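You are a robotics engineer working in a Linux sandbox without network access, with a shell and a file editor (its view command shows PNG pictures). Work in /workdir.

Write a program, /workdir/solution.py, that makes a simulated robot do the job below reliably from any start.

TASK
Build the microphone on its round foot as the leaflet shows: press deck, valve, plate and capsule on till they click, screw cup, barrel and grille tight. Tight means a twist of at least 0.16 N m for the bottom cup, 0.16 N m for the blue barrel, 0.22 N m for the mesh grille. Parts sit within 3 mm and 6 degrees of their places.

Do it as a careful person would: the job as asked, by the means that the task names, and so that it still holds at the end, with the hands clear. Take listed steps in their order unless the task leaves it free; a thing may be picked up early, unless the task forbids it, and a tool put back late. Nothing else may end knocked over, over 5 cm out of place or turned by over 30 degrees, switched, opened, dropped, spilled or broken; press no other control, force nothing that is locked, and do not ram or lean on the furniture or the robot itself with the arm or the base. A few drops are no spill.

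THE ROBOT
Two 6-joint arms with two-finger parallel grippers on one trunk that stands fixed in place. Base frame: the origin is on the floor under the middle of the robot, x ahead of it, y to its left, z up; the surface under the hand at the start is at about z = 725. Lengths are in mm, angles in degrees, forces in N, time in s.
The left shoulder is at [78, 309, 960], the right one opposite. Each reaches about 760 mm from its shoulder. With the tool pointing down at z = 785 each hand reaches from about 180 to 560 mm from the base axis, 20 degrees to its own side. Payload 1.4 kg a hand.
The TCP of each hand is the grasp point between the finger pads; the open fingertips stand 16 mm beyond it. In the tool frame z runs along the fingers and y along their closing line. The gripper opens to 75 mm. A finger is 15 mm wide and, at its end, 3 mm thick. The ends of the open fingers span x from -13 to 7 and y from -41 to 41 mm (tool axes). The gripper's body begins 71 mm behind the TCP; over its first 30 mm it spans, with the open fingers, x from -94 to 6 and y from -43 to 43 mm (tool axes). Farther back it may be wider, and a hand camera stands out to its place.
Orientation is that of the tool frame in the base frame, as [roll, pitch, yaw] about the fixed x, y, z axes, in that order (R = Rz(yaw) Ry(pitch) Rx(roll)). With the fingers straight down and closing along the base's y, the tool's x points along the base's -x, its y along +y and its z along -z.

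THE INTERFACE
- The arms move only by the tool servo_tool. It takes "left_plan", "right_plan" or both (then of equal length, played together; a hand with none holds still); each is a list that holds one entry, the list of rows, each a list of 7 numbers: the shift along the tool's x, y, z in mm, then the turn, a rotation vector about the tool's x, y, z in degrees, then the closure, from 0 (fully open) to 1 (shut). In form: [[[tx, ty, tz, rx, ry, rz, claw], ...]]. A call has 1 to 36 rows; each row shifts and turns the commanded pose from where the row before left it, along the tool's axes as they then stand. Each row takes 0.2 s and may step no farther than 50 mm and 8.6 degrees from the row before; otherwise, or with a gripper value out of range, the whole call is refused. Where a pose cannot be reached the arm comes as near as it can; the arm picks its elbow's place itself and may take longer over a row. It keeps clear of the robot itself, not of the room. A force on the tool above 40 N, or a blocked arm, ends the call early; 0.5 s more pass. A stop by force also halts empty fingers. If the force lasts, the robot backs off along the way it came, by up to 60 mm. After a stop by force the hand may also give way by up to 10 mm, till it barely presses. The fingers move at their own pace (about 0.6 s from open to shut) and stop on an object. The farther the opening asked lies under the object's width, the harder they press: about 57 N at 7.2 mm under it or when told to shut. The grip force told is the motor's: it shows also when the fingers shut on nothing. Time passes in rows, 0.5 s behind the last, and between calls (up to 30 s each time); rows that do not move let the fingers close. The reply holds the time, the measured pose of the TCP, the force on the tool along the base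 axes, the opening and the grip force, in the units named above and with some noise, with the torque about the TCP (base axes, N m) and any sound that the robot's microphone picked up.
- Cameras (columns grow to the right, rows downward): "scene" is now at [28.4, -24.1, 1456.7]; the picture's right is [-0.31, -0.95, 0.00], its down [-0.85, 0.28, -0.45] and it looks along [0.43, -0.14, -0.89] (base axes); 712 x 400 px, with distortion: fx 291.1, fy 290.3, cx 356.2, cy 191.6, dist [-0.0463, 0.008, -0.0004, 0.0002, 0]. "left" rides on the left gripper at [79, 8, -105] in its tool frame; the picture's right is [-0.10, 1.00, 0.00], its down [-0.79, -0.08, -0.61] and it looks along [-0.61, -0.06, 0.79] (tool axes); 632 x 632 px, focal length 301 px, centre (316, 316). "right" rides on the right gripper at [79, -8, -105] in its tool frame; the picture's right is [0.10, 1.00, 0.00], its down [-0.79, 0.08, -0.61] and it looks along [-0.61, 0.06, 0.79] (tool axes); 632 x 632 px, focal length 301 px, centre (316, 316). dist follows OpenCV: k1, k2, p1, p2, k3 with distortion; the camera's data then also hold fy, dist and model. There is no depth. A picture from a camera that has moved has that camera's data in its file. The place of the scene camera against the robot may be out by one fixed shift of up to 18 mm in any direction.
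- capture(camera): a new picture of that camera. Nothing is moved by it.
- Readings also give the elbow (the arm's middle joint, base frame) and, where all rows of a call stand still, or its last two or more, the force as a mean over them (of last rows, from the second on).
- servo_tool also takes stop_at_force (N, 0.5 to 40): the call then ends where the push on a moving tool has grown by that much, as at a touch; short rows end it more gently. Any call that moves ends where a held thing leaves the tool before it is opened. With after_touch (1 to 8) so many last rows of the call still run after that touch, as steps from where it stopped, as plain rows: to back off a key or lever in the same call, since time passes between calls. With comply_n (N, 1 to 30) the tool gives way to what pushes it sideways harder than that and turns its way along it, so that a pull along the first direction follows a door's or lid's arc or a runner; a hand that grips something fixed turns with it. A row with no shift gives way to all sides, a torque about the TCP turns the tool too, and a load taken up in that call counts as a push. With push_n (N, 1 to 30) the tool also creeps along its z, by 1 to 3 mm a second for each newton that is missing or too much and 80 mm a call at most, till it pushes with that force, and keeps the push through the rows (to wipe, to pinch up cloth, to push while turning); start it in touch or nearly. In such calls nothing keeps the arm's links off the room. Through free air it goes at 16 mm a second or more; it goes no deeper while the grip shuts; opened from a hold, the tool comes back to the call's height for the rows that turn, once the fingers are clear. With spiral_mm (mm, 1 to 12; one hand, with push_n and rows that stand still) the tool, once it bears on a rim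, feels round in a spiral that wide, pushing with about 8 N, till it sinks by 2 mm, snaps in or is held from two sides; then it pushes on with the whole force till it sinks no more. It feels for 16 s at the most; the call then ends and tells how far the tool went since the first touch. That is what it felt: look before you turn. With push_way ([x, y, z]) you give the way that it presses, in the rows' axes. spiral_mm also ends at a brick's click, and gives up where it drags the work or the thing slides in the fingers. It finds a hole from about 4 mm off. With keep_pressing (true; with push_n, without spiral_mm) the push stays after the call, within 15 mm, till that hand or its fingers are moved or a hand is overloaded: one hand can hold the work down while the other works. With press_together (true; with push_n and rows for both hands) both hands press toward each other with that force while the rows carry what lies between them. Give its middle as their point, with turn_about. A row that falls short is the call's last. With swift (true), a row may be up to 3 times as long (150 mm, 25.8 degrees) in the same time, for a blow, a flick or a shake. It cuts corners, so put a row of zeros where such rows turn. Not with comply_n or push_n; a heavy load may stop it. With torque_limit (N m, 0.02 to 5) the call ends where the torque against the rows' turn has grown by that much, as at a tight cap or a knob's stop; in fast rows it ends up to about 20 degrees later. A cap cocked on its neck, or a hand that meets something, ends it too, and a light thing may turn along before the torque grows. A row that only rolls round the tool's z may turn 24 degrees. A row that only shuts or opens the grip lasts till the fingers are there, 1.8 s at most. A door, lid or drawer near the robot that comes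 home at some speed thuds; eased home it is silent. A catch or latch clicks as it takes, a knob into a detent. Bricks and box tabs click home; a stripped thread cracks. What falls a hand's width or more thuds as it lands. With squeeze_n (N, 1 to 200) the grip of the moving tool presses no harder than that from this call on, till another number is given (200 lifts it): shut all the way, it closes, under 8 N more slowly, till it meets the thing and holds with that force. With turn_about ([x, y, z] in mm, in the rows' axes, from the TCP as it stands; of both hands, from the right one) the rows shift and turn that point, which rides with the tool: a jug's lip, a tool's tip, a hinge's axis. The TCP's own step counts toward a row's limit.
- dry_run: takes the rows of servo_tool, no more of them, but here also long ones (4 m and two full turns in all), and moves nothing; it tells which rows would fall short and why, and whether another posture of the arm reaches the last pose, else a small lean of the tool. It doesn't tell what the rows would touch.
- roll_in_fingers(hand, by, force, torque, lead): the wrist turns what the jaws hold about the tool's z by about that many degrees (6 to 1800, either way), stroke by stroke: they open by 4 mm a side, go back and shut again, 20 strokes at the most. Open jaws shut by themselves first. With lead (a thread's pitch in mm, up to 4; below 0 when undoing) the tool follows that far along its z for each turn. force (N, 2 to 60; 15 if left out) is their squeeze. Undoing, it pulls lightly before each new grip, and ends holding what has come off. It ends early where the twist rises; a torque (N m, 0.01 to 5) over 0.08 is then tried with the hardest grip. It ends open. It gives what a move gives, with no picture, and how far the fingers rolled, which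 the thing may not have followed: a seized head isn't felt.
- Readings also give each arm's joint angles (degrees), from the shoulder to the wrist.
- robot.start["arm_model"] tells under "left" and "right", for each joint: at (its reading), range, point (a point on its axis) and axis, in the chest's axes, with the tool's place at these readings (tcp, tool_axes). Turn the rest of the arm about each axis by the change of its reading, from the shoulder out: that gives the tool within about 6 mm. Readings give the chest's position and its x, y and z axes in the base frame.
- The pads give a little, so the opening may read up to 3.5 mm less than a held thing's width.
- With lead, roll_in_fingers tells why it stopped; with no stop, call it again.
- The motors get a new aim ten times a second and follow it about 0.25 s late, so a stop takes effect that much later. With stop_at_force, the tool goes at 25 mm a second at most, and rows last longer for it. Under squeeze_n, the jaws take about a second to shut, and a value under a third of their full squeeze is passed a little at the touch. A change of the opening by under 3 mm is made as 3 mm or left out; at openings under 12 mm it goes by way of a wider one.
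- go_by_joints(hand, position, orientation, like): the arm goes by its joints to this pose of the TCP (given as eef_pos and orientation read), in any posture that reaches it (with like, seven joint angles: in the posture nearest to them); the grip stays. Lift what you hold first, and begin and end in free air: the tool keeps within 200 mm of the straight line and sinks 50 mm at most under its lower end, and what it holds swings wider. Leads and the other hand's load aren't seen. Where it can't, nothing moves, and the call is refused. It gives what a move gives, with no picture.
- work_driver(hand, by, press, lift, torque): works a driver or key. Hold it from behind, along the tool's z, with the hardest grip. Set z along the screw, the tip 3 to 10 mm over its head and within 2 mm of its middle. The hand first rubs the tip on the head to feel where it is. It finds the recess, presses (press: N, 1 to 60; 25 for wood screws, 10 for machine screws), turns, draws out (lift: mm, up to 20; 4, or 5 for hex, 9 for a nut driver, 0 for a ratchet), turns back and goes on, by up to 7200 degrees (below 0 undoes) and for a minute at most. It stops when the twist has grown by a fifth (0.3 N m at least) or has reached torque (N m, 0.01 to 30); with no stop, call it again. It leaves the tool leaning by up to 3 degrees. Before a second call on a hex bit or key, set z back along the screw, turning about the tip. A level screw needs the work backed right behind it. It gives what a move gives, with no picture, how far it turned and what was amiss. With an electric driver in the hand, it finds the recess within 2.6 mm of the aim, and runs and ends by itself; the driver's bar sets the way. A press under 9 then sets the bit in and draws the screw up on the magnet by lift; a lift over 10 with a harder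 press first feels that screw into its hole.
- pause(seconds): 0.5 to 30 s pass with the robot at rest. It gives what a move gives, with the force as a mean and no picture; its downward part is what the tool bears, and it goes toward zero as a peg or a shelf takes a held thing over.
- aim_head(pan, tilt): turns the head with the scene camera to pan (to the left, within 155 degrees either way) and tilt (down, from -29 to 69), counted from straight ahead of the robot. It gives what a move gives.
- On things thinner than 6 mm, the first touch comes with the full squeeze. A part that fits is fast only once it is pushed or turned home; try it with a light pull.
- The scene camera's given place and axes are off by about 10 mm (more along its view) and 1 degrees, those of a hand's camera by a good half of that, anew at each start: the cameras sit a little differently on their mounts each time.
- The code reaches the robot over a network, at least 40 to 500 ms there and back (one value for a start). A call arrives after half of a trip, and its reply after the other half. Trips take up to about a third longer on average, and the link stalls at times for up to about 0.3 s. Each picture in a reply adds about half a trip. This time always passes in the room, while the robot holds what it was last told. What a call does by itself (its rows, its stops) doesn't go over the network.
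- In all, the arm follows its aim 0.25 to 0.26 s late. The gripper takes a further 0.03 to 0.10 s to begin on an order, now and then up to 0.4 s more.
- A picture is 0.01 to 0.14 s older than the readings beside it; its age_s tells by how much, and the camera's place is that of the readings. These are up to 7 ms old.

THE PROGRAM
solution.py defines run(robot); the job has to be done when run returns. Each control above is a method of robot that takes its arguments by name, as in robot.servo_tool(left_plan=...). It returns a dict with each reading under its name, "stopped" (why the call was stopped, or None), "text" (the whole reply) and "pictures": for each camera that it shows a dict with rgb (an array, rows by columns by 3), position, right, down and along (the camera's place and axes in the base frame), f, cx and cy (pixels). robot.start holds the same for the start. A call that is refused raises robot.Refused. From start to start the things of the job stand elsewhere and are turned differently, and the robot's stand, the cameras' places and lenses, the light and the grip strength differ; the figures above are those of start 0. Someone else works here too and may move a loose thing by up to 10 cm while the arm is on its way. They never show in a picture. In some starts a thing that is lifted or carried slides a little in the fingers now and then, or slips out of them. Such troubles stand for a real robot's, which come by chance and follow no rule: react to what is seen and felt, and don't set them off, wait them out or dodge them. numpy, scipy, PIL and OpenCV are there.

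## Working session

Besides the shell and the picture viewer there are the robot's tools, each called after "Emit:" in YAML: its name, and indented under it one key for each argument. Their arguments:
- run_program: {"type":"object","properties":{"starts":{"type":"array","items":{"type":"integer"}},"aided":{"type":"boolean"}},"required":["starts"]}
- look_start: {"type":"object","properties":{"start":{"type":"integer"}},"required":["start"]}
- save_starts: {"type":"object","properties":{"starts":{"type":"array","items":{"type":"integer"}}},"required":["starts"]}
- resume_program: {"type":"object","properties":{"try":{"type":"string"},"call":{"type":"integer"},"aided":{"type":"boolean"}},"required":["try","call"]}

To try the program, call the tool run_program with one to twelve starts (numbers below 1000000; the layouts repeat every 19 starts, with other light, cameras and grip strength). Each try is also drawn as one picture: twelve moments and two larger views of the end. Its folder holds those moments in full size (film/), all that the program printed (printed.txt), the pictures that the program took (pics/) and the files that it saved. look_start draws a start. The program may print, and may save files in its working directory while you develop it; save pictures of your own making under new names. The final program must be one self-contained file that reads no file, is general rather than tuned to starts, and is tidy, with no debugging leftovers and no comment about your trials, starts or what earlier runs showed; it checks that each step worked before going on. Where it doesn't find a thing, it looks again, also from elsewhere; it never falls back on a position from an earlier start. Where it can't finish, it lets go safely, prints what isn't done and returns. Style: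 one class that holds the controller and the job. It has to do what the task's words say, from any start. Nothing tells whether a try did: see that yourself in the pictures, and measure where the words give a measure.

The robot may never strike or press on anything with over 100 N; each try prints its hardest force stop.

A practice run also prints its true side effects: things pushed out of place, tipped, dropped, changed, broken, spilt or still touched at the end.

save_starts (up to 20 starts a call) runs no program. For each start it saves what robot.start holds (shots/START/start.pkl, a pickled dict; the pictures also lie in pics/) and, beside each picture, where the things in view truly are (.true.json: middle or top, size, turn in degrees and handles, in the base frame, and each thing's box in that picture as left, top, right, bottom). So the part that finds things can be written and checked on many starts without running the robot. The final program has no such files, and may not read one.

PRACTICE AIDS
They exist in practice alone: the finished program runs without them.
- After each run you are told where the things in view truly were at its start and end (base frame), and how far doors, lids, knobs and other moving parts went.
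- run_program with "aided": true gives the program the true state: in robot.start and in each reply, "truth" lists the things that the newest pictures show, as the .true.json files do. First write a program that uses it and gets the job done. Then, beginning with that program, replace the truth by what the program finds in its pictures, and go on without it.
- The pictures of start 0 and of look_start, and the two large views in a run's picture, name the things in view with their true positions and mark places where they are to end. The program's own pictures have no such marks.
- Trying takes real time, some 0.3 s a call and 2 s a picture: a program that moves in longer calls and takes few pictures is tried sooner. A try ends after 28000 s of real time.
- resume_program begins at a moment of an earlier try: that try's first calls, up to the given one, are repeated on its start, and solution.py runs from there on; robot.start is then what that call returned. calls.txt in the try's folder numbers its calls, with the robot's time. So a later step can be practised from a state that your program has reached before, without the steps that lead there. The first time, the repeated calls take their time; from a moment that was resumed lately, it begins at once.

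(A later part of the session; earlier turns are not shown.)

```bash
cd /workdir && cat src/p_hand.py
```

```text
    # ------------------------------------------------------------ taking and putting down

    def look(self, hand, *names):
        view = self.photograph(hand)
        self.study([view], names)
        return view

    def study(self, views, names):
        """Learns from the named things, and from those near by, in views of one moment."""
        others = [n for n, t in self.things.items() if n not in (*names, "board") and not (t.lost or t.holder)]
        for view in views:
            self.observe(view, view.hand)
            for name in sorted(others, key=lambda n: length(self.middle(n) - self.camera(view)[:3, 3]))[:3]:
                self.observe(view, name, least=0.45)
        for name in names:
            for view in sorted(views, key=lambda view: view.hand != self.things[name].holder):
                self.observe(view, name)
            if self.things[name].holder != "foot":
                self.mind_slide(views, name)
            for view in views * (name not in self.fitted):
                if name == "deck" and self.things[name].holder == "foot":
                    self.check_guides(view)
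                if name == "valve" and name in view.found:
                    self.weigh_ends(view)

    def slides(self, view, name):
        """The slides of a thing to try on a view: a pose to start from, its doubt and how unlikely it is.

        The card shows only its edge to the hand that holds it."""
        thing, doubt = self.things[name], self.slide_doubt(name, 4, 8)
        if name == "card" and thing.holder == view.hand:
            return []
        tries = [(thing.pose, doubt, 0)] + [(thing.pose, 0, 0)] * (name not in view.found)
        if thing.holder in HANDS and view.found.get(name, 0) < 0.45 and (thing.holder == view.hand or name == "card"):
            down = -self.tool(thing.holder)[2, :3] * [1, 0, 1]
            tries += [(frame(turn("y", angle), drop * down) @ thing.pose, doubt, 0.08)
                      for drop in (0, 14, 28) for angle in (0, -25, 25) if drop or angle]
        return tries

    def mind_slide(self, views, name):
        """Follows a thing that has slid, sunk or swung, if that fits the views together clearly better."""
        thing = self.things[name]
        best = 0.08, thing.pose, None, None
        for view, (pose, doubt, handicap) in [(view, slide) for view in views for slide in self.slides(view, name)]:
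            thing.pose = pose
            fit = self.compare(view, name, doubt)
            gain = fit.score - handicap - view.found.get(name, 0.3) if fit else 0
            for other in [other for other in views if other is not view and gain > 0.08]:
                thing.pose = pose @ nudge(fit.x)
                check = self.compare(other, name, self.slide_doubt(name, 1.5, 2))
                gain += (check.score if check else 0.3) - other.found.get(name, 0.3)
            if gain > best[0]:
                best = gain, pose, view, fit
        _, thing.pose, view, fit = best
        if fit:
            self.add_doubt(name, self.slide_doubt(name, 4, 8) + np.outer(fit.x, fit.x))
            self.learn(view, name, fit)
            for other in [other for other in views if other is not view]:
                self.observe(other, name)

    def slide_doubt(self, name, shift, angle):
        """The covariance of a slide of a thing on its support, or between the fingers."""
        thing = self.things[name]
        if thing.holder not in HANDS:
            return level_spread(self.pose(name), thing.middle, [shift, shift, 0], [0, 0, angle])
        to_thing = adjoint(inv(thing.pose))
        return to_thing @ spread(shift * np.array([1, 0.1, 1]), angle * np.array([0.2, 1, 0.3])) @ to_thing.T

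    def loosen(self, name, shift, angle):
        self.add_doubt(name, self.slide_doubt(name, shift, angle))

    def sight(self, hand, name):
        """Measures a thing from near by; False if it turns out to lie quite otherwise than thought."""
        thing = self.things[name]
        self.loosen(name, 2 * (not thing.holder), 2)
        view = self.look(hand, name)
        if thing.holder:
            return True
        moved = self.reconsider(view, name)
        if name not in view.found:
            self.lose(name, "isn't where it was")
        return not (name == "valve" and self.check_pins(view) or moved)

    def lose(self, name, why):
        """Gives up the estimate of a thing, which has to be sought anew."""
        self.set_thing(name, self.pose(name), spread(30, 30))
        self.things[name].lost = True
        raise RuntimeError(f"the {name} {why}")

    def approach(self, name, pick):
        """Comes close over a thing; False if that shows that the pick doesn't suit."""
        hand = pick.hand
        self.travel(hand, self.joints_for(hand, rise(55) @ self.pose(name) @ pick.grasp), pick.opening)
        if not self.sight(hand, name):
            return False
        self.line(hand, rise(20) @ self.pose(name) @ pick.grasp)
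        return self.sight(hand, name)

    def pinch(self, name, pick):
        hand, arm, part = pick.hand, self.arms[pick.hand], PARTS[name]
        self.line(hand, rise(5) @ self.pose(name) @ pick.grasp, step=12)
        self.settle(hand, rise(4) @ self.pose(name) @ pick.grasp, 2, tries=2)
        self.line(hand, self.pose(name) @ pick.grasp, step=4)
        self.settle(hand, self.pose(name) @ pick.grasp, 1)
        if arm.force[2] > 7:
            self.lean_on(hand, 0)
        self.handled.add(name)
        before = self.tool(hand)
        width = self.grip(hand, (part.width - part.give) * (part.give > 0), part.squeeze)
        if not max(part.width - part.give - 5, 0.35) < width < part.width + 3:
            self.let_go(hand, pick.opening)
            self.lose(name, "isn't between the fingers")
        off = gap(np.eye(4), inv(self.tool(hand)) @ self.pose(name) @ pick.grasp)
        arm.taken_from, arm.grasp = self.pose(name), pick.grasp
        self.set_thing(name, nudge(off * [1, 0, 1, 0, 1, 0]) @ inv(pick.grasp), np.zeros((6, 6)), hand)
        self.loosen(name, 1.2 + length(gap(before, self.tool(hand))[:3]) / 3, 2)
        arm.held, arm.held_width, arm.load_point = name, width, np.zeros(3)

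    def take(self, name, pick):
        self.pinch(name, pick)
        self.line(pick.hand, rise(55) @ self.tool(pick.hand))
        if not self.check_hold(pick.hand):
            raise RuntimeError(f"the {name} doesn't lie right in the fingers")

    def check_hold(self, hand):
        """Measures how the held thing lies between the fingers; False if it isn't to be made out."""
        name = self.arms[hand].held
        for shift, angle in ((0.5, 1), (4, 10)):
            self.loosen(name, shift, angle)
            if name in self.look(hand, name).found:
                return True
        return False

    def lean_on(self, hand, force, q=None):
        """Sets the downward force of the held part or fingertips, from a posture or else from where the arm is."""
        arm = self.arms[hand]
        drift = slice(arm.slot + 24, arm.slot + 30)
        self.cov[drift, drift] += DRIFT * (max(force, -arm.load) / 6) ** 2
        arm.load, arm.load_point = -force, self.things[arm.held].pose[:3, 3] if arm.held else FINGERTIP
        arm.way = np.sign(joint_torques(hand, arm.q, arm.load_point, -force * UP)) * [0, 1, 1, 0, 0, 0]
        change = (arm.motors if q is None else q) + self.lead(hand, arm.q, arm.way) - arm.aim
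        n = int(np.abs(change).max() / 2) + 1
        return self.send(hand, [arm.aim + change * (k + 1) / n for k in range(n)])

    def let_go(self, hand, opening, height=45):
        """Opens the fingers and lifts them clear."""
        self.arms[hand].held, self.arms[hand].load = None, 0
        self.grip(hand, opening)
        self.line(hand, rise(height) @ self.tool(hand))

    def put_down(self, name, pose):
        hand, thing = self.things[name].holder, self.things[name]
        self.travel(hand, self.joints_for(hand, rise(40) @ pose @ inv(thing.pose)))
        self.check_hold(hand)
        if self.line(hand, rise(8) @ pose @ inv(thing.pose), step=8, stop_at_force=20):
            self.settle(hand, rise(7) @ pose @ inv(thing.pose), 2.5, tries=2)
            self.line(hand, rise(-3) @ pose @ inv(thing.pose), step=5)
        self.lean_on(hand, 0)
        self.leave(name, pose)

    def leave(self, name, pose, doubt=2):
        """Lets go of a thing that has come to rest on the table about as meant."""
        hand, thing = self.things[name].holder, self.things[name]
        rest = frame(p=(self.middle(name) - apply(pose, thing.middle)) * [1, 1, 0]) @ pose
        self.set_thing(name, rest, level_spread(rest, thing.middle, [doubt, doubt, 0.1], [0.1, 0.1, 3]))
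        self.let_go(hand, min(75, PARTS[name].width + 16))
        self.sight(hand, name)

    # ------------------------------------------------------------ fitting parts

    def watch(self, hand, target, work):
        """Puts an idle hand where its camera sees a point from the side, clear of the other arm's postures."""
        arm, worker = self.arms[hand], OTHER[hand]
        toward = heading(target - SHOULDERS[hand])
        q = np.random.default_rng(0).uniform([toward - 70, -50, -30, -60, -75, -105], [toward + 70, 60, 75, 78, 75, 105],
                                             (40000, 6))
        q = np.vstack([arm.q, q[joint_room(q) > 8]])
        cameras = self.base(hand) @ forward(hand, q + arm.errors[1]) @ MOUNTS[hand]
        rays, own_ray = target - cameras[:, :3, 3], target - apply(self.tool(worker, work[0]), MOUNTS[worker][:3, 3])
        aside = lean(rays + 18 * UP, cameras[:, :3, 2])
        cost = (length(rays) / 15 + (np.abs(lean(rays) - 100) - 10).clip(0) / 4 + np.abs(q - arm.q).max(1) / 25
                + 6 * np.cos((heading(rays) - heading(own_ray)) * RAD) ** 2 + (aside - 18).clip(0) / 3)
        cost[0] -= 3
        order = np.flatnonzero((aside < 32) & (length(rays) < 400) & (length(rays) > 160))
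        order = order[np.argsort(cost[order])]
        for group in np.array_split(order, len(order) // 60 + 1):
            group = group[self.apart(hand, q[group], work) > ARMS_APART]
            for k in group[self.clearance(hand, q[group], 75) > 25]:
                eye = cameras[k, :3, 3]
                probes = target + 28 * unit((eye - target) * [1, 1, 0]) + np.outer([-15, 0, 12], UP)
                hands = (inv(self.tool(hand, q[k])), 75), (inv(self.tool(worker, work[0])), self.arms[worker].width)
                if not any(hidden(gripper(width), apply(T, probes), apply(T, eye)).any() for T, width in hands):
                    with suppress(RuntimeError):
                        return k == 0 or self.travel(hand, q[k], 75)
        return self.travel(hand, REST[hand], 75)

    def look_at_work(self, *names):
        """Measures the stack and parts at it with both cameras; gives the best score of all that was seen."""
        views = [self.photograph(hand) for hand in HANDS]
        self.study(views, (*self.fitted, *names))
        return {name: max(view.found.get(name, 0) for view in views) for view in views for name in view.found}

    def seat(self, name):
        """The seat that is nearest to the part's present pose."""
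        seats = self.seats(name)
        seat = seats[(seats[:, :3, 0] @ self.pose(name)[:3, 0]).argmax()]
        return seat if name == "card" else seat @ spin(heading((inv(seat) @ self.pose(name))[:3, 0]))

    def tool_at_seat(self, name, height):
        return self.seat(name) @ rise(height) @ inv(self.things[name].pose)

    def work_postures(self, name):
        """The easiest seat for the held part, and the arm's postures over it, on it, pressing and turning."""
        part, hand, grasp = PARTS[name], self.things[name].holder, inv(self.things[name].pose)
        seats, strains = self.seats(name), self.seat_strain(name, hand, grasp, -3)
        for reach in range(STROKE // 10 if part.joint == "screw" else 0, -1, -1):
            costs = np.max([np.roll(strains, k) for k in range(reach + 1)], 0)
            if costs.min() < np.inf:
                seat = seats[costs.argmin()]
                q = self.joints_for(hand, seat @ rise(np.array([part.entry + 4, part.over + HEADROOM, 0])) @ grasp)
                on = self.joints_for(hand, seats[strains < np.inf][::2] @ grasp) if reach else q[2:]
                pressing = on + joint_torques(hand, on, inv(grasp)[:3, 3], -max(part.push + 2, 14) * UP) / STIFFNESS
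                return seat, np.r_[q, on, pressing]
        raise RuntimeError(f"the {hand} hand can't reach the seat of the {name}")

    def offset(self, name):
        """How far a part is from its seat."""
        return self.pose(name)[:3, 3] - self.seat(name)[:3, 3]

    def is_in(self, name, rim):
        """Whether a part has got past a rim of its fit; the valve stands safely only once it has clicked."""
        if name == "valve" or PARTS[name].on not in self.fitted:
            return self.fast
        return length(self.offset(name)[:2]) < 4.5 and self.offset(name)[2] < rim - (5 if name == "card" else 2.5)

    def lies_well(self, name):
        """Whether the held part is the right way round and about as it was meant to be gripped.

        The card has to do as it is. Fingertips that reach past the deck or the plate would bear on the rim below."""
        thing = self.things[name]
        slide = thing.pose @ self.arms[thing.holder].grasp
        slid = length(slide[:3, 3]) > 8 or lean(slide[:3, 2]) > 12
        deep = apply(inv(thing.pose), FINGERTIP)[2] < {"deck": 1, "plate": 5}.get(name, -np.inf)
        return name == "card" or not (slid or deep or name == "valve" and self.pins < 0)

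    def bring(self, name):
        """Brings the held part over its seat, with the other hand's camera looking on."""
        part, thing, hand = PARTS[name], self.things[name], self.things[name].holder
        seat, work = self.work_postures(name)
        self.travel(hand, work[1])
        self.watch(OTHER[hand], apply(seat, UP * part.entry), work)
        self.get_in_step(hand)
        self.loosen(name, 0.5, 1)
        self.loosen("foot", 1, 0)
        found = self.look_at_work(name)
        if not any(found.get(fitted, 0) > (0.3 if k < 2 else 0.5) for k, fitted in enumerate(self.fitted)):
            self.lose("foot", "isn't where it was")
        if not (name in found or self.check_hold(hand)) or not self.lies_well(name):
            raise RuntimeError(f"the {name} doesn't lie right in the fingers")
        if part.over > part.entry + 8:
            self.line(hand, self.tool_at_seat(name, part.over + 5))
            self.look_at_work(name)
            self.settle(hand, self.tool_at_seat(name, part.over + 4), 1, thing.pose[:3, 3])

    def enter(self, name, rim):
        """Lowers the held part past a rim; where it comes down on that, it is lifted and tried a little aside."""
        part, thing, hand = PARTS[name], self.things[name], self.things[name].holder
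        forces = (4, 9, 13, 17, 20) if name == "valve" else (4, 9) if part.push else (4,)
        depth = {"valve": -2, "card": 2}.get(name, rim - 2.5)
        above = rim + (8 if name == "card" else 5)
        for peck in PECKS:
            self.line(hand, self.tool_at_seat(name, above), step=10)
            self.look_at_work(name)
            shift = self.seat(name)[:3, :3] @ peck
            self.dip(hand, frame(p=shift) @ self.tool_at_seat(name, rim), thing.pose[:3, 3], 2.5)
            if self.is_in(name, rim) or length((self.offset(name) - shift)[:2]) < 2:
                self.line(hand, self.tool_at_seat(name, rim - 7), step=3)
                for force in forces:
                    if not self.fast and self.offset(name)[2] > depth and self.can_bear(hand, force):
                        self.lean_on(hand, force)
                        self.wiggle(hand)
                self.loosen(name, 1, 2)
                self.look_at_work(name)
                if self.fast or self.is_in(name, rim):
                    return
                self.lean_on(hand, 0)
            self.line(hand, self.tool_at_seat(name, above + 3), step=10)
            self.look_at_work(name)
        raise RuntimeError(f"the {name} doesn't go in")

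    def can_bear(self, hand, force):
        """Whether the wrist can press with a force; where it gives too far, it counts as blocked."""
        arm = self.arms[hand]
        return wrist_bend(hand, arm.q, self.things[arm.held].pose[:3, 3] if arm.held else FINGERTIP, force) < 14.5

    def wiggle(self, hand):
        """Rocks the wrist gently all round."""
        arm, angles = self.arms[hand], np.arange(16) * np.pi / 4
        middle = arm.aim - self.lead(hand, arm.q, arm.way) + self.lead(hand, arm.q, arm.way * [1, 1, 1, 0, 0, 1])
        circle = np.c_[np.zeros((16, 3)), np.cos(angles), 1.2 * np.sin(angles), 0 * angles]
        arm.way = arm.way * [1, 1, 1, 0, 0, 1]
        self.send(hand, [*(middle + circle * np.sin(np.linspace(0.6, 2.6, 16))[:, None] * 1.5), middle], still=1)

    def lower(self, name):
        """Slides a part that has entered down as far as it goes with little force."""
        part, hand = PARTS[name], self.things[name].holder
        self.line(hand, self.tool_at_seat(name, min(part.thread, self.offset(name)[2] - 1)), step=6)
        self.lean_on(hand, part.push if part.joint == "push" else 4)
        self.wiggle(hand)

    def press(self, hand, name, grasp, most):
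        """Presses harder and harder, square to the seat, till the part clicks or the force is the most."""
        for force in range(10, most + 1, 4):
            square = self.seat(name) @ grasp
            q = self.joints_for(hand, rise(self.tool(hand)[2, 3] - square[2, 3]) @ square)
            if self.fast or not (self.can_bear(hand, force) and self.lean_on(hand, force, q)):
                break

    def press_on_top(self, name):
        """Presses a part that lies loose in its fit home with the fingertips."""
        *point, opening = PARTS[name].top
        grasps = frame(p=point) @ spin(np.arange(0, 360, 15)) @ frame(DOWN) @ frame(p=-FINGERTIP)

        def top():
            return self.seat(name) @ rise(max(self.offset(name)[2], 0))
        costs = np.array([self.strain(hand, top() @ grasps, opening, (4, 12, 25), (name,) * (name != "deck")) for hand in HANDS])
        if costs.min() == np.inf:
            raise RuntimeError(f"no hand gets over the {name}")
        hand, grasp = HANDS[costs.min(1).argmin()], grasps[costs.min(0).argmin()]
        self.travel(OTHER[hand], REST[OTHER[hand]], 75)
        self.travel(hand, self.joints_for(hand, rise(25) @ top() @ grasp), opening)
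        self.look(hand, *self.fitted, name)
        self.line(hand, rise(7) @ top() @ grasp, step=10)
        self.look(hand, *self.fitted, name)
        self.dip(hand, top() @ grasp, FINGERTIP, 2.5)
        self.press(hand, name, grasp, PARTS[name].push + 10)
        self.lean_on(hand, 0)
        self.line(hand, rise(25) @ self.tool(hand))
        self.stack(name, top(), spread([0.7, 0.7, PARTS[name].entry / 3], [1.5, 1.5, 3]))
        self.grip(hand, 75)
        self.look(hand, *self.fitted, name)

    def arc(self, name, way, height):
        """Postures that carry the held part's grasp round its axis, for a stroke or as far as the arm goes."""
        hand = self.things[name].holder
        poses = self.seat(name) @ spin(way * np.r_[2, np.arange(7.5, STROKE + 1, 7.5)]) @ rise(height)
        path = self.joints_for(hand, poses @ inv(self.things[name].pose))
        free = ((joint_room(path) > 5) & (self.clearance(hand, path, 60, self.fitted) > -3)
                & (self.apart(hand, path, self.arms[OTHER[hand]].q) > ARMS_APART - 20))
        return path[np.minimum.accumulate(np.r_[True, free[1:]])]

    def screw(self, name):
        """Turns the held part stroke by stroke; where the twist rises, it is tightened in a fresh grip."""
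        part, hand = PARTS[name], self.things[name].holder
        height, limit = min(self.offset(name)[2], part.thread), 0.33
        for _ in range(30):
            self.lean_on(hand, 9)
            start = self.tool(hand)
            free = self.follow(hand, self.arc(name, -1, self.offset(name)[2]), still=1, torque_limit=limit)
            turned = (heading((inv(start) @ self.tool(hand))[:3, 0]) + 90) % 360 - 90
            self.stroke_done(name, turned)
            height = max(height - PITCH * turned / 360, 0)
            self.lean_on(hand, 0)
            if self.offset(name)[2] > part.thread + 4:
                raise RuntimeError(f"the {name} isn't down on its thread")
            dragged = length(self.offset(name)[:2])
            free = free and dragged < 6
            self.grip(hand, part.width + 12)
            if not free:
                self.get_in_step(hand)
                self.loosen("foot", max(2, dragged), 0)
                self.look_at_work()
            back = self.arc(name, 1, height)[:None if free or height > 1 else 4]
            self.follow(hand, back, still=2)
            self.settle(hand, self.tool(hand, back[-1]), 1.2, tries=3)
            self.grip(hand, 0)
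            if not free:
                self.fast, limit = self.tighten(hand), min(limit + 0.04, TWIST)
                if self.fast:
                    return

    def tighten(self, hand):
        """Winds the twist up slowly, bearing down so that the foot stays; True if the thread stands it."""
        self.lean_on(hand, 14)
        aim = self.arms[hand].aim
        for roll in np.arange(2, 10):
            self.send(hand, [aim + np.eye(6)[5] * roll], still=2)
            self.twist_done(hand, roll)
            twist = self.reply[hand + "_torque"][2]
            if twist > TWIST or roll >= 5 and twist < TWIST / 3:
                break
        return twist > 0.75 * TWIST

    def stroke_done(self, name, turned):
        pass

    def twist_done(self, hand, roll):
        pass

    def stack(self, name, pose, doubt):
        self.set_thing(name, inv(self.pose("foot")) @ pose, doubt, "foot")

    def release(self, name):
        """Leaves a part on the stack and measures how it sits there."""
        hand = self.things[name].holder
        self.lean_on(hand, 0)
        rest = self.seat(name) @ rise(max(self.offset(name)[2], 0))
        self.stack(name, rest, spread([0.7, 0.7, 2], [1.5, 1.5, 3]))
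        self.fell = False
        self.let_go(hand, min(75, PARTS[name].width + 12), 25)
        if (name not in self.look_at_work(name) or self.fell) and not self.fast:
            self.lose(name, "isn't to be seen in its fit")

    def retake(self, name):
        """Takes a part that is in its fit, but not home, straight from above."""
        picks = self.picks(name, self.pose(name))
        if not picks:
            raise RuntimeError(f"no hand can take the {name}")
        pick = min(picks, key=lambda pick: pick.cost + 2 * abs(pick.slant))
        self.approach(name, pick)
        self.pinch(name, pick)

    def confirm(self, name):
        """Checks that a part is home; one that is fast there has its place for sure."""
        joint = PARTS[name].joint
        seated = length(self.offset(name)) < 3 and lean(self.pose(name)[:3, 2]) < 6
        if not {"click": self.fast, "screw": self.fast and seated}.get(joint, seated):
            self.fast = False
            raise RuntimeError(f"the {name} isn't home")
        if joint in ("click", "screw"):
            self.stack(name, self.seat(name), spread(0.15, [0.2, 0.2, 2]))
        self.fitted.append(name)
        self.fast = False

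    def mount(self, name):
        """Fits a part, from wherever an earlier try has left it."""
        part, thing = PARTS[name], self.things[name]
        if not thing.holder:
            self.fetch(name)
        if thing.holder in HANDS:
            self.bring(name)
            self.fast = False
            for rim in part.rims:
                self.enter(name, rim)
        elif not (self.fast or part.top):
            self.retake(name)
        if thing.holder in HANDS:
            if not self.fast:
                self.lower(name)
            if part.joint == "click":
                self.press(thing.holder, name, inv(thing.pose), 26)
            if part.joint == "screw":
                self.screw(name)
            self.release(name)
        if part.top and not self.fast:
            self.press_on_top(name)
        self.confirm(name)
```

```bash
cd /workdir && cat src/r_job.py src/o_plan.py src/z_run.py
```

```text
    # ------------------------------------------------------------ the job

    def viewpoints(self, scatter=0):
        """Postures from which the free hands' cameras see the whole table between them."""
        points = []
        for hand, side in zip(HANDS, (1, -1)):
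            for x, y in SURVEY:
                dx, dy, yaw = self.random.uniform(-scatter, scatter, 3)
                q = inverse(hand, tool_pose(hand, np.add((x + dx, side * y + dy, 890), np.outer([0, 30, 60], UP)), yaw, 15))
                points += [(hand, posture) for posture in q[self.clearance(hand, q, 75) > 15][:1]]
        return [point for point in points if not self.arms[point[0]].held]

    def views_from(self, points):
        """Pictures from those viewpoints that the hands get to."""
        for hand, q in points:
            with suppress(RuntimeError):
                self.travel(hand, q, 75)
                yield self.photograph(hand)

    def survey(self):
        """Finds the board and all things on and before it."""
        for scatter in (0, 35, 50):
            views = list(self.views_from(self.viewpoints(scatter)))
            for hand in HANDS * (not scatter):
                self.find_fingers([view for view in views if view.hand == hand][1::3])
            if "board" in self.things or self.find_board(views):
                for name in LOOKS:
                    if name not in self.things or self.things[name].lost:
                        self.find(name, views, self.spots())
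                if not any(self.things[name].lost for name in PARTS):
                    return
        if "board" not in self.things:
            raise RuntimeError("the parts board isn't to be seen")

    def find_on_stack(self, name):
        """Looks whether a part that was lost at the stack is in its fit."""
        part, last = PARTS[name], self.pose(name)
        if part.on not in self.fitted or length(self.offset(name)[:2]) > 30:
            return False
        seat = self.seat(name)
        self.stack(name, seat @ rise(part.thread), spread([0.7, 0.7, 3], [3, 3, 5]))
        for hand in HANDS:
            self.watch(hand, apply(seat, UP * part.entry), self.arms[OTHER[hand]].q[None])
        if self.look_at_work(name).get(name, 0) < 0.4:
            self.set_thing(name, last, spread(30, 30))
            self.things[name].lost = True
        return not self.things[name].lost

    def locate(self, name):
        """Seeks a lost part from farther and farther away; a place that has misled before is left out at first."""
        last = self.middle(name)
        misled = any(length(last - place) < 25 for place in self.things[name].missed_at)
        self.things[name].missed_at.append(last)
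        if self.find_on_stack(name):
            return
        for scatter in (0, 35, 50):
            points, views = self.viewpoints(scatter), []
            points.sort(key=lambda point: length(forward(*point)[:3, 3] - last - [30, 0, 0]))
            for view in self.views_from(points):
                views.append(view)
                self.observe(view, view.hand)
                if len(views) % 3 == 0 and self.find(name, views, self.spots(last, spared=45 * (misled and not scatter))):
                    return
        raise RuntimeError(f"the {name} isn't to be seen")

    def choose_site(self):
        """A place for the foot that both hands reach, with few parts in the way; gives those parts."""
        sites = np.mgrid[265:311:5, -70:1:10, TABLE_Z:TABLE_Z + 1].reshape(3, -1).T
        sites = sites[apply(inv(self.pose("board")), sites)[:, 0] < -150 - 62 - 18]
        names = list(PARTS)[1:]
        near = np.array([length((sites - self.middle(n))[:, :2]) < WORK_ROOM + self.things[n].radius for n in names])
        k = (near.sum(0) + length(sites[:, :2] - (285, -30)) / 40).argmin()
        self.site = sites[k]
        return [name for name, close in zip(names, near[:, k]) if close]

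    def place_foot(self, name):
        """Carries the foot to the site in one sweep: its weight bends the arm so far that a halt counts as blocked."""
        poses, options = frame(p=self.site) @ spin(np.arange(0, 360, 15)), []
        for pick in self.picks(name, self.pose(name))[:40]:
            costs = self.strain(pick.hand, poses @ pick.grasp, 42, (0, 25, 55), (name,)) + pick.cost
            options.append((costs.min(), pick, poses[costs.argmin()]))
        _, pick, pose = min(options, key=lambda option: option[0])
        hand = pick.hand
        self.travel(OTHER[hand], REST[OTHER[hand]], 75)
        if not self.approach(name, pick):
            raise RuntimeError("the foot has been moved")
        self.pinch(name, pick)
        down = self.joints_for(hand, rise(np.array([30.0, 19, 10, 4, 0, -2, -3, -3])) @ pose @ pick.grasp)
        across = self.route(hand, down[0], self.arms[hand].width)
        self.make_way(hand, np.r_[across, down])
        path = np.r_[[across[0]] * 2, paced(hand, across, 30)[:-1], down]
        self.follow(hand, path, still=2, loads=FOOT_WEIGHT * np.r_[0.35, 0.7, np.ones(len(path) - 5), 0.7, 0.3, 0])
        self.leave(name, pose, doubt=5)
        if length(self.pose(name)[:2, 3] - self.site[:2]) > 20:
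            raise RuntimeError("the foot hasn't got to its place")
        self.fitted.append(name)

    def fetch(self, name, just_aside=False):
        """Takes a part so that it can be fitted, putting it down for a new grasp where need be."""
        for _ in range(8):
            pick, place = self.plan(name, just_aside)
            if pick is None:
                self.make_room(name, just_aside)
            elif self.approach(name, pick):
                self.take(name, pick)
                if place is not None:
                    self.put_down(name, place)
                if place is None or just_aside:
                    return
        raise RuntimeError(f"no hand gets a good hold of the {name}")

    def make_room(self, name, just_aside):
        """Looks closely at a part that no hand gets at, and puts aside a neighbour that is in the way."""
        hand = HANDS[int(self.middle(name)[1] < 0)]
        with suppress(ValueError):
            self.travel(hand, self.joints_for(hand, tool_pose(hand, self.middle(name) + 100 * UP, tilt=10)), 75)
            if not self.sight(hand, name) or self.plan(name, just_aside)[0]:
                return
        loose = [other for other in PARTS if other not in (name, "foot", "card", *self.fitted) and not self.things[other].lost]
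        for other in sorted(loose, key=lambda other: length(self.middle(other) - self.middle(name)))[:3 * (not just_aside)]:
            self.things[other].lost = True
            helps = self.plan(name)[0]
            self.things[other].lost = False
            if helps:
                return self.put_aside(other)
        self.lose(name, "lies where no hand can take it")

    def put_aside(self, name):
        self.fetch(name, just_aside=True)

    def recover(self):
        """Frees the hands after a trouble: a part stays in its fit if it is in, or else goes back where it was.

        The card, which wouldn't stand, stays in the hand."""
        for hand, arm in self.arms.items():
            name = arm.held
            if name == "foot":
                self.leave(name, frame(p=self.site), doubt=10)
            elif name and self.is_in(name, PARTS[name].entry):
                self.release(name)
            elif name:
                self.lean_on(hand, 0)
                if PARTS[name].on in self.fitted and length(self.offset(name)[:2]) < 15:
                    self.line(hand, rise(PARTS[name].over + HEADROOM - self.offset(name)[2]) @ self.tool(hand))
                if name != "card":
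                    self.put_down(name, arm.taken_from)
            elif arm.width < 70 and arm.closure == 1:
                self.let_go(hand, 60, 25)

    def persist(self, step, name):
        """Does a step for a part, and tries it afresh after a trouble."""
        troubles = RuntimeError, ValueError, self.robot.Refused
        for _ in range(6):
            try:
                for needed in ("foot", name):
                    if self.things[needed].lost:
                        self.locate(needed)
                return step(name)
            except troubles as trouble:
                print(f"Trouble: {trouble}.")
                with suppress(*troubles):
                    self.recover()
        raise RuntimeError(f"the tries with the {name} are used up")

    def withdraw(self):
        """Lowers and lets go of anything that is still held, and takes both hands clear."""
        for hand, arm in self.arms.items():
            with suppress(RuntimeError, ValueError, self.robot.Refused):
                if arm.held:
                    thing = self.things[arm.held]
                    room = self.room_at(apply(self.pose(arm.held), thing.skin), limit=300).min()
                    self.line(hand, rise(-room) @ self.tool(hand), step=8)
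                    self.let_go(hand, 75)
                self.travel(hand, REST[hand], 75)

    def build(self):
        try:
            self.survey()
            for name in self.choose_site():
                self.persist(self.put_aside, name)
            self.persist(self.place_foot, "foot")
            for name in list(PARTS)[1:]:
                self.persist(self.mount, name)
            print("The microphone is built.")
        except (RuntimeError, ValueError, self.robot.Refused) as trouble:
            print(f"Not done, as {trouble}: {', '.join(name for name in PARTS if name not in self.fitted)}.")
        self.withdraw()
    # ------------------------------------------------------------ choosing grasps and places

    def strain(self, hand, tools, width, heights, skip=(), least=0.9):
        """How awkward it is to come down to each tool pose; infinite where it can't be done."""
        result = np.full(len(tools), np.inf)
        q = self.joints_for(hand, rise(np.array(heights, float))[:, None] @ tools)
        play = joint_room(q).min(0)
        k = np.flatnonzero(play > 3)
        if len(k):
            q = q[:, k]
            room = self.clearance(hand, q, width, skip)
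            tight = 2 * (3 - room[0]).clip(0) + (12 - room[-1]).clip(0) + np.interp(play[k], (3, 5, 7, 15), (250, 40, 8, 0))
            reach = length(tools[k, :2, 3] - SHOULDERS[hand][:2])
            result[k] = np.where(room.min(0) > least, tight, np.inf) + reach / 25 + np.abs(q[0, :, 4:]) @ [1 / 12, 1 / 25]
        return result

    def picks(self, name, pose, easy=False):
        """The ways in which a hand can pinch a part at a pose, best first; easy ones have room and little slant."""
        part, found = PARTS[name], []
        first = heading(pose[2, :3]) if name in ROUND or name == "deck" else 0
        spins = {"card": [0, 180], "capsule": [90, 270]}.get(name, first + np.arange(0, 360, 15))
        kinds = np.array([(rank, *grip, slant, angle) for rank, grip in enumerate(part.grips[:3] if easy else part.grips)
                          for slant in np.arange(-135, 136, 7.5) if abs(slant) < 55 or not easy for angle in spins])
        rank, height, depth, slant, angle = kinds.T
        grasps = spin(angle) @ rise(height) @ frame(turn("y", -slant) @ DOWN) @ rise(-depth)
        tools = pose @ grasps
        steep, slope = lean(-tools[:, :3, 2]), np.abs(lean(tools[:, :3, 1]) - 90)
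        for hand in HANDS:
            k = np.flatnonzero((steep < 62) & (slope < 25))
            for spare, least, cramped in OPENINGS[:1 if easy else None]:
                opening = min(75, part.width + spare)
                cost = self.strain(hand, tools[k], opening, (0, 10, 25, 55), least=least)
                cost += 4 * rank[k] + steep[k] / 6 + slope[k] / 2 + cramped
                found += [Record(hand=hand, grasp=grasps[i], kind=(hand, rank[i], slant[i]), slant=slant[i],
                                 opening=opening, cost=c) for i, c in zip(k, cost) if c < np.inf]
                k = k[cost == np.inf]
        return sorted(found, key=lambda pick: pick.cost)

    def place_of(self, name):
        """Where a part is on the stack, or is going to be."""
        if name in self.fitted:
            return self.pose(name)
        return self.place_of(PARTS[name].on) @ frame(p=PARTS[name].seat) if PARTS[name].on else frame(p=self.site)

    def seats(self, name):
        """The poses that a part may take on the stack."""
        turns = np.arange(0, 360, 180 if name == "card" else 10)
        return self.place_of(PARTS[name].on) @ frame(p=PARTS[name].seat) @ spin(turns)

    def seat_strain(self, name, hand, grasp, least=0.9):
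        part, tools = PARTS[name], self.seats(name) @ grasp
        bend = np.nan_to_num(wrist_bend(hand, self.joints_for(hand, tools), inv(grasp)[:3, 3], part.push))
        weak = 0.7 * (bend - 9).clip(0) if name != "valve" else 3 * (bend - 9).clip(0) + 200 * (bend > 13)
        askew = lean(self.seats(name)[:, :3, 1], GUIDES_FACE) / 5 * (name == "deck")
        skip = (name, "valve") if name == "card" else (name,)
        return weak + askew + self.strain(hand, tools, part.width + 8, (0, part.entry, part.over + HEADROOM), skip, least)

    def free_spots(self, name):
        """Points on the bare table in front of the board where a part has room."""
        radius = self.things[name].radius
        spots = np.mgrid[260:480:20, -340:341:20, TABLE_Z:TABLE_Z + 1].reshape(3, -1).T
        front = apply(inv(self.things["board"].pose), spots)[:, 0] < -150 - PARTS[name].width / 2 - 12
        spots = spots[front & (length(spots[:, :2] - self.site[:2]) > WORK_ROOM + radius)]
        room = np.min([length((spots - self.middle(n))[:, :2]) - t.radius for n, t in self.things.items()
                       if n not in (name, "board") and not t.lost], 0) - radius
        return spots[room > 15], (45 - room[room > 15]).clip(0) / 3

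    def plan(self, name, just_aside=False):
        """The best next move for a part: a pick, if any, and where to put it down if it can't be fitted from there."""
        part = PARTS[name]
        picks = self.picks(name, self.pose(name))
        kinds = list({pick.kind: pick for pick in reversed(picks)}.values())
        kinds.sort(key=lambda pick: pick.cost)
        ready = [] if just_aside else [pick for pick in (picks if name in ("card", "deck") else kinds)
                                       if abs(pick.slant) <= part.slant][:80 if name == "deck" else 24]
        for pick in ready:
            pick.total = pick.cost + self.seat_strain(name, pick.hand, pick.grasp).min() + abs(pick.slant) / 10
        if ready and min(pick.total for pick in ready) < (400 if name == "card" else 200):
            return min(ready, key=lambda pick: pick.total), None
        return (None, None) if name == "card" else self.staging(name, kinds)

    def staging(self, name, picks):
        """A pick, and a pose on the table from which the part is better taken again."""
        part, (spots, crowding) = PARTS[name], self.free_spots(name)
        top = rise(part.grips[0][0] + part.grips[0][1]) @ frame(DOWN)
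        upright = (frame(p=spots)[:, None] @ spin(np.arange(0, 360, 20))).reshape(-1, 4, 4)
        after = np.min([self.strain(hand, upright @ top, part.width + 14, (5, 55), (name,)).reshape(len(spots), -1).min(1)
                        + min(self.seat_strain(name, hand, top).min(), 90) for hand in HANDS], 0) + crowding
        options = []
        if name != "valve" and name != "capsule":
            k = np.repeat(after <= np.sort(after)[:60].max(initial=0), 18)
            for pick in [pick for pick in picks if abs(pick.slant) <= 75][:14]:
                cost = self.strain(pick.hand, upright[k] @ pick.grasp, min(75, part.width + 14), (0, 25, 55), (name,))
                cost += np.repeat(after, 18)[k] + pick.cost + abs(pick.slant) / 10
                options.append((cost.min(initial=np.inf), pick, upright[k][cost.argmin()] if len(cost) else None))
        if options and min(cost for cost, _, _ in options) < np.inf:
            return min(options, key=lambda option: option[0])[1:]
        return self.laying(name, picks, spots, crowding)

    def laying(self, name, picks, spots, crowding):
        """A pick, and a pose in which the part lies so that a hand can turn it upright."""
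        thing, options = self.things[name], []
        for pick in [pick for pick in picks if abs(pick.slant) > 25][:6]:
            up = -unit(pick.grasp[:3, 2] * [1, 1, 0])
            lying = frame(turn("y", 8 * (name == "capsule")) @ [UP, np.cross(up, UP), up]) @ frame(p=-thing.middle)
            lying = rise(-apply(lying, thing.skin)[:, 2].min()) @ lying
            poses = (frame(p=spots)[:, None] @ spin(np.arange(0, 360, 30)) @ lying).reshape(-1, 4, 4)
            cost = self.strain(pick.hand, poses @ pick.grasp, pick.opening, (0, 25, 55), (name,))
            cost += np.repeat(crowding, 12) + pick.cost
            for way in range(12):
                k = 12 * cost[way::12].argmin() + way
                options += [(cost[k], pick, poses[k])] * int(cost[k] < np.inf)
        best, kept = (np.inf, None, None), thing.pose
        for cost, pick, pose in sorted(options, key=lambda option: option[0])[:24]:
            thing.pose = pose
            cost += min((p.cost for p in self.picks(name, pose, easy=True)), default=200)
            if cost < best[0]:
                best = cost, pick, pose
        thing.pose = kept
        return best[1:]



def run(robot):
    MicrophoneBuilder(robot).build()
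```

```bash
cd /workdir && cat dev/tail.py dev/build.py dev/show.sh; (time OMP_NUM_THREADS=1 python dev/fake.py 13 15 > /tmp/f1.txt 2>&1 &) ; time OMP_NUM_THREADS=1 python dev/fake.py 17 1 2>&1 | tail -20; cat /tmp/f1.txt | tail -20
```

```text
# ================================================================ development only
import pickle, time, zlib, base64, traceback
np.set_printoptions(precision=2, suppress=True, linewidth=220)
STD = {'stopped', 'text', 'time', 'chest position', 'chest axes', 'head pan, tilt', 'truth', 'pictures', 'taken', 'stops so far'}
FULL={'foot':'round microphone foot','cup':'bottom cup','transformer':'copper transformer','deck':'valve deck','valve':'slim glass valve','barrel':'blue barrel','plate':'capsule plate','capsule':'gold capsule','ring':'red trim ring','grille':'mesh grille','windscreen':'yellow windscreen','card':'green circuit card','board':'microphone parts board'}
HEIGHT=dict(foot=49,cup=28,transformer=22,deck=30,valve=42,barrel=108,plate=23,capsule=40,ring=9,grille=66,windscreen=54,card=60,board=24)
STATE = None
MAXTROUBLE = 2
MAXTIME = 2700


class Rec:
    def __init__(s, r):
        s._lock = None; s.r = r; s.start = r.start; s.Refused = r.Refused; s.log = [('start', {}, r.start, None)]
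        s.truth = {t['name']: t for t in r.start.get('truth', [])}; s.b = None; s.base = 0; s.notes = []; s.marks = {}; s.t = r.start.get('time', 0)
    def n(s): return s.base + len(s.log) - 1
    def __getattr__(s, n):
        def f(**k):
            if s.t > MAXTIME: raise TimeoutError
            st = s.b.dump(n == 'capture') if s.b else None
            o = getattr(s.r, n)(**k); s.log.append((n, k, dict(o, pictures={c: {a: b for a, b in p.items() if a != 'rgb'} for c, p in o.get('pictures', {}).items()}), st)); s.t = o.get('time', s.t)
            for t in o.get('truth', []): s.truth[t['name']] = t
            ex = {a: b for a, b in o.items() if a not in STD and not a.startswith(('left_', 'right_')) and 'joints allow' not in a}
            if ex or o['stopped']: print('   !', s.n(), n, o.get('time'), ex or o['stopped'])
            return o
        return f
    def save(s):
        pickle.dump(s.log, open('log.pkl', 'wb')); pickle.dump(s.marks, open('marks.pkl', 'wb'))


class Dev(MicrophoneBuilder):
    def dump(s, full=True):
        import copy
        d = dict(arms={h: dict(vars(a)) for h, a in s.arms.items()})
        if full:
            d.update(cov=s.cov, things={n: dict({k: v for k, v in vars(t).items() if k not in ('shape', 'skin', 'hull', 'middle', 'radius', 'height')}) for n, t in s.things.items()},
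                     rest={k: v for k, v in vars(s).items() if k not in ('robot', 'arms', 'things', 'cov', 'reply', 'views')})
        return copy.deepcopy(d)
    def load(s, d):
        for h, a in d['arms'].items(): vars(s.arms[h]).update(a)
        s.cov = d['cov'].copy(); s.things = {n: Record(**t, **vars(model_of(n))) for n, t in d['things'].items()}; vars(s).update(d['rest'])
    def mark(s, tag):
        r = s.robot; r.marks[tag] = dict(s.dump(), call=r.n(), reply={k: v for k, v in s.reply.items() if k not in ('pictures', 'arm_model')}, truth=dict(r.truth))
        print(f'== {tag} call {r.n()} t {r.t}'); s.last_mark = tag
    def true_pose(s, n):
        t = s.robot.truth[FULL[n]]
        R = turn('z', t['yaw'] + (90 if n == 'board' else 0)) @ turn('x', t['tilt'])
        if n == 'barrel' and t['tilt'] > 60: R = turn('z', t['yaw']) @ turn('y', 90)
        return frame(R, t['centre']) @ rise(-HEIGHT[n] / 2)
    def init_from_truth(s, views):
        off = s.things['board'].pose @ inv(s.true_pose('board'))
        print('board', gap(s.true_pose('board'), s.things['board'].pose)[:3])
        for n in PARTS:
            if FULL[n] not in s.robot.truth: print('NO TRUTH', n); continue
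            T = off @ s.true_pose(n)
            s.set_thing(n, T, level_spread(T, UP * HEIGHT[n] / 2, [3, 3, .7], [.5, .5, 3] if T[2, 2] > .99 else 3))
        for v in views:
            s.revisit(v)
            for n in PARTS:
                if n in s.things and length(s.middle(n) - s.camera(v)[:3, 3]) < 380: MicrophoneBuilder.observe(s, v, n, .4)
        for h in HANDS: s.fade_drift(h, 0)
    def tr(s, *names):
        for n in names:
            t = s.robot.truth.get(FULL[n])
            if t: print('   truth', n, t['centre'], 'yaw', t['yaw'], 'tilt', t['tilt'], t['foot_top_z'], {k: v for k, v in t.items() if k not in ('name', 'centre', 'yaw', 'tilt', 'foot_top_z', 'size', 'box')}, '| est', apply(s.pose(n), UP * HEIGHT[n] / 2), 'tilt %.1f' % lean(s.pose(n)[:3, 2]))
    def rel(s, n, tag=''):
        X = inv(s.seat(n)) @ s.pose(n); h = s.things[n].holder
        print('   rel', tag, n, X[:3, 3], 'tilt', X[:2, 2] / RAD, 't', s.robot.t, *(['F', s.arms[h].force, s.reply[h + '_torque'], 'w', s.arms[h].width] if h in HANDS else []))
    def compare(s, view, name, *a):
        view.last = MicrophoneBuilder.compare(s, view, name, *a); return view.last
    def observe(s, view, name, *a, **k):
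        X0 = inv(s.camera(view)) @ s.pose(name) if name not in HANDS else None
        r = MicrophoneBuilder.observe(s, view, name, *a, **k)
        if view.last is not None and hasattr(view, 'notes'):
            d = length(apply(inv(s.camera(view)) @ s.pose(name) - X0, s.things[name].middle)) if X0 is not None else 0
            view.notes.append(f"{name[:5]} {view.last.score:.2f}/{view.last.surprise:.0f}/{d:.1f}{'' if r else '!'}")
        return r
    def mind_slide(s, view, name):
        p = s.things[name].pose; MicrophoneBuilder.mind_slide(s, view, name); d = gap(p, s.things[name].pose)
        if np.abs(d).max() > 1e-6: print('   SLIDE', name, apply(s.things[name].pose - p, s.things[name].middle), d[3:] / RAD)
    def photograph(s, hand):
        v = MicrophoneBuilder.photograph(s, hand); v.notes = []; v.no = s.robot.n(); return v
    def study(s, views, names):
        MicrophoneBuilder.study(s, views, names)
        for v in views: print('   look', v.no, v.hand[0], ' '.join(v.notes))
    def find_board(s, views):
        import fcntl
        while not getattr(s.robot, '_lock', None):
            for k in range(3):
                f = open(f'/tmp/survey{k}.lock', 'w')
                try: fcntl.flock(f, fcntl.LOCK_EX | (fcntl.LOCK_NB if k < 2 or __import__('random').random() < 0 else 0)); s.robot._lock = f; break
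                except OSError: f.close()
        return MicrophoneBuilder.find_board(s, views)
    def find(s, name, views, spots):
        r = MicrophoneBuilder.find(s, name, views, spots); t = s.robot.truth.get(FULL.get(name))
        s.finds = getattr(s, 'finds', []) + [f"{name[:4]}{s.last_score * 100:.0f}{'' if r else '!'}" + (lambda e: f" E{e:.0f}" if e > 9 else '')(length(apply(s.true_pose('board') @ inv(s.pose('board')), s.middle(name)) - t['centre']) if t and FULL['board'] in s.robot.truth else 0)]
        if name == 'stand' or len(views) < 12: print('   found', ' '.join(s.finds)); s.finds = []
        return r
    def reconsider(s, view, name):
        p, f = s.pose(name), view.found.get(name, 0); r = MicrophoneBuilder.reconsider(s, view, name)
        if r or not f or (s.rival[1] or 0) > f + .07: print('   reconsider', name, r, 'was %.2f' % f, 'rival', np.array(s.rival, float), 'shift', apply(s.pose(name) - p, s.things[name].middle), 'turn %.0f' % lean(p[:3, 2], s.pose(name)[:3, 2]))
        return r
    def check_pins(s, view): r = MicrophoneBuilder.check_pins(s, view); print('   pins %.2f' % s.pins, r); return r
    def settle(s, hand, T, within, point=np.zeros(3), tries=6, dipping=False):
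        n = s.robot.n(); m0 = s.corrections(hand, T, point, dipping)[1]; r = MicrophoneBuilder.settle(s, hand, T, within, point, tries, dipping)
        print(f'   settle {hand[0]} {s.robot.n() - n} calls miss {m0:.2f} -> {s.corrections(hand, T, point, dipping)[1]:.2f}', apply(T - s.tool(hand), point), 't', s.robot.t); return r
    def held(s, tag, hand):
        if s.arms[hand].held in PARTS and s.arms[hand].held != 'foot' and 'foot' in s.fitted: s.rel(s.arms[hand].held, tag)
    def press_on_top(s, name): print('   top press', name); MicrophoneBuilder.press_on_top(s, name); s.rel(name, 'topped'); s.tr(name, 'foot')
    def check_guides(s, view):
        p = s.pose('deck'); MicrophoneBuilder.check_guides(s, view); print('   guides turned %.0f' % heading((inv(p) @ s.pose('deck'))[:3, 0]))
    def dip(s, hand, *a): r = MicrophoneBuilder.dip(s, hand, *a); s.held('dipped', hand); return r
    def wiggle(s, hand): s.held('pre-wiggle', hand); MicrophoneBuilder.wiggle(s, hand); s.held('wiggled', hand)
    def enter(s, name, rim): MicrophoneBuilder.enter(s, name, rim); s.rel(name, 'entered'); s.mark(name + '_in')
    def lean_on(s, hand, f, *a):
        r = MicrophoneBuilder.lean_on(s, hand, f, *a)
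        if f > 9 and s.arms[hand].held: s.held(f'lean {f}', hand)
        elif f > 9: print('   lean', f, r, s.tool(hand)[:3, 3], s.arms[hand].force, s.reply[hand + '_torque'])
        return r
    def stroke_done(s, name, turned):
        a = s.arms[s.things[name].holder]; s.rel(name, f'stroke {turned:.0f} lag {(a.aim - a.motors)[5]:.1f}')
        if s.reply['stopped']: s.tr(name, 'foot')
    def twist_done(s, hand, roll):
        a = s.arms[hand]; T = s.robot.truth; f, p = T[FULL['foot']], T[FULL[a.held]]
        print(f'   twist {roll} J6 {a.motors[5]:.1f} lag {(a.aim - a.motors)[5]:.1f} F', a.force, s.reply[hand + '_torque'], 'foot', f['yaw'], f['centre'][:2], 'rel', (p['yaw'] - f['yaw']) % 360)
    def bring(s, name): s.tr(name); s.mark(name + '_held'); MicrophoneBuilder.bring(s, name)
    def confirm(s, name): s.mark(name + '_left'); MicrophoneBuilder.confirm(s, name); s.mark(name + '_done')
    def place_foot(s, name): print('site', s.site); MicrophoneBuilder.place_foot(s, name); s.tr('foot'); s.mark('foot')
    def survey(s):
        try: MicrophoneBuilder.survey(s)
        finally: __import__('ctypes').CDLL('libc.so.6').malloc_trim(0); s.robot._lock and s.robot._lock.close()
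        s.mark('surveyed')
    def recover(s):
        e = __import__('sys').exc_info(); print('TROUBLE', s.robot.n(), repr(e[1]), ' < '.join(f'{f.name}:{f.lineno}' for f in traceback.extract_tb(e[2])[::-1][:4])); s.mark(f'trouble{s.robot.n()}')
        s.troubles = getattr(s, 'troubles', 0) + 1
        if s.troubles > MAXTROUBLE: raise KeyError('too many troubles')
        MicrophoneBuilder.recover(s)
    def resume(s):
        if 'foot' not in s.fitted:
            for n in s.choose_site(): s.persist(s.put_aside, n)
            s.persist(s.place_foot, 'foot')
        for n in PARTS:
            if n not in s.fitted: s.persist(s.mount, n)
        s.withdraw(); print('> built', s.robot.t)
    def release(s, name): MicrophoneBuilder.release(s, name); s.rel(name, 'left'); s.tr(name, 'foot')
    def grip(s, hand, *a, **k):
        r = MicrophoneBuilder.grip(s, hand, *a, **k); print('   grip', hand[0], a, r, s.reply[hand + '_gripper_force'], 't', s.robot.t); return r
    def plan(s, name, *a, **k):
        t = time.process_time(); p, to = MicrophoneBuilder.plan(s, name, *a, **k)
        if p is None: print('   plan', name, 'NONE'); return p, to
        X = s.pose(name) @ p.grasp
        print(f'   plan {name} {time.process_time() - t:.1f}s {p.hand} rank {p.kind[1]:.0f} slant {p.slant:.0f} steep {lean(-X[:3, 2]):.0f} open {p.opening:.0f} cost {p.cost:.0f}',
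              'fit' if to is None else f'-> {"up" if to[2, 2] > .9 else "LIE"} {to[0, 3]:.0f},{to[1, 3]:.0f}')
        return p, to
    def watch(s, hand, target, *a, **k):
        t = time.process_time(); r = MicrophoneBuilder.watch(s, hand, target, *a, **k); ray = target - apply(s.tool(hand), MOUNTS[hand][:3, 3])
        print(f'   watch {hand} {r} {time.process_time() - t:.1f}s dist {length(ray):.0f} slope {lean(ray) - 90:.0f} bearing {heading(ray):.0f} q', s.arms[hand].q); return r


LINES, real, LOUD, LIMIT = [], print, ('CRASH', 'TROUBLE', '>'), 700
def run(robot):
    global print
    out = open('full.txt', 'w', buffering=1)
    def print(*a, **k): LINES.append(' '.join(map(str, a))); out.write(LINES[-1] + '\n')
    robot = Rec(robot)
    try:
        if STATE:
            d = pickle.loads(zlib.decompress(base64.b64decode(STATE)))
            robot.start = dict(d['reply']); robot.base = d['call']; robot.truth = dict(d['truth']); robot.t = d['reply']['time']
        b = Dev(robot)
        if STATE: b.load(d)
        robot.b = b
        job(b)
    except Exception:
        print('CRASH', ' < '.join(f'{f.name}:{f.lineno}' for f in traceback.extract_tb(__import__('sys').exc_info()[2])[::-1]), repr(__import__('sys').exc_info()[1]))
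    finally:
        print('> last mark', list(robot.marks)[-1:], robot.t, 'MB', __import__('resource').getrusage(0).ru_maxrss // 1024, 'cpu', round(time.process_time())); robot.save(); print = real; out.close()
        print('\n'.join(l[:(200 if l.startswith('CRASH') else 85)] for l in LINES if l.startswith(LOUD))[-LIMIT:])

"""build.py final | build.py JOBFILE [RUN MARK]"""
import sys,glob,pickle,zlib,base64
src=''.join(open(f).read() for f in sorted(glob.glob('/workdir/src/[a-y]_*.py')))
if sys.argv[1]=='final': src+=open('/workdir/src/z_run.py').read()
else:
    tail=open('/workdir/dev/tail.py').read()
    if len(sys.argv)>2:
        d=pickle.load(open(glob.glob(f'/workdir/runs/{sys.argv[2]}*/marks.pkl')[0],'rb'))[sys.argv[3]]
        tail=tail.replace('STATE = None','STATE = '+repr(base64.b64encode(zlib.compress(pickle.dumps(d))).decode())); print('resume at call',d['call'])
    src+=tail+open(sys.argv[1]).read()
open('/workdir/solution.py','w').write(src); compile(src,'solution.py','exec'); print('built',src.count('\n'),'lines')
#!/bin/bash
# show.sh RUN FROMMARK [TOMARK] [exclude-regex]
sed -n "/^== $2/,/^== ${3:-NOPE}/p" runs/$1*/full.txt | grep -v "${4:-^   look\|settle\|truth foot}" | sed 's/; the commanded pose is now the measured one//; s/the \(left\|right\) tool went since the first touch/went/; s/stopped in row \([0-9]*\) (\(left\|right\) hand)/row\1/g; s/  */ /g' | cut -c1-${W:-170}
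The microphone is built.
17 plat:l0^ cup:l0 (112) tran:l8 deck:l0 T valv:l68 T card:l8 deck0 barr:l-68^ barr:l0 (150) plat:l8 T caps:r82 T ring:r15 gril:r-52^ gril:r0 (150) wind:r15 | sim 853.2 calls 437 cpu 99
The microphone is built.
1 plat:r0^ cup:l0 (112) tran:l0 deck:l-8 T valv:l-105_ valv:l68 T card:l8 deck5 barr:l-60^ barr:l0 (150) plat:r0 T caps:r60 T ring:r15 gril:l-52^ gril:r0 (150) wind:r15 | sim 888.6 calls 463 cpu 44
The microphone is built.
13 cup:l0 (112) tran:l0 deck:l0 T valv:l68 T card:l8 deck3 barr:l68^ barr:l0 (150) plat:r0 T caps:r-75 T ring:r15 gril:r60^ gril:r0 (150) wind:r15 | sim 811.6 calls 427 cpu 43
The microphone is built.
15 caps:r-98_ cup:l0 (112) tran:l0 deck:l0 T valv:l112_ valv:l52 T card:l8 deck0 barr:l-68^ barr:l0 (150) plat:r0 T caps:l82 T ring:r8 gril:l-52^ gril:r0 (150) wind:r-15 | sim 880.5 calls 456 cpu 72
real	1m55.930s
user	1m53.613s
sys	0m0.801s

real	2m24.096s
user	2m21.254s
sys	0m1.004s
```

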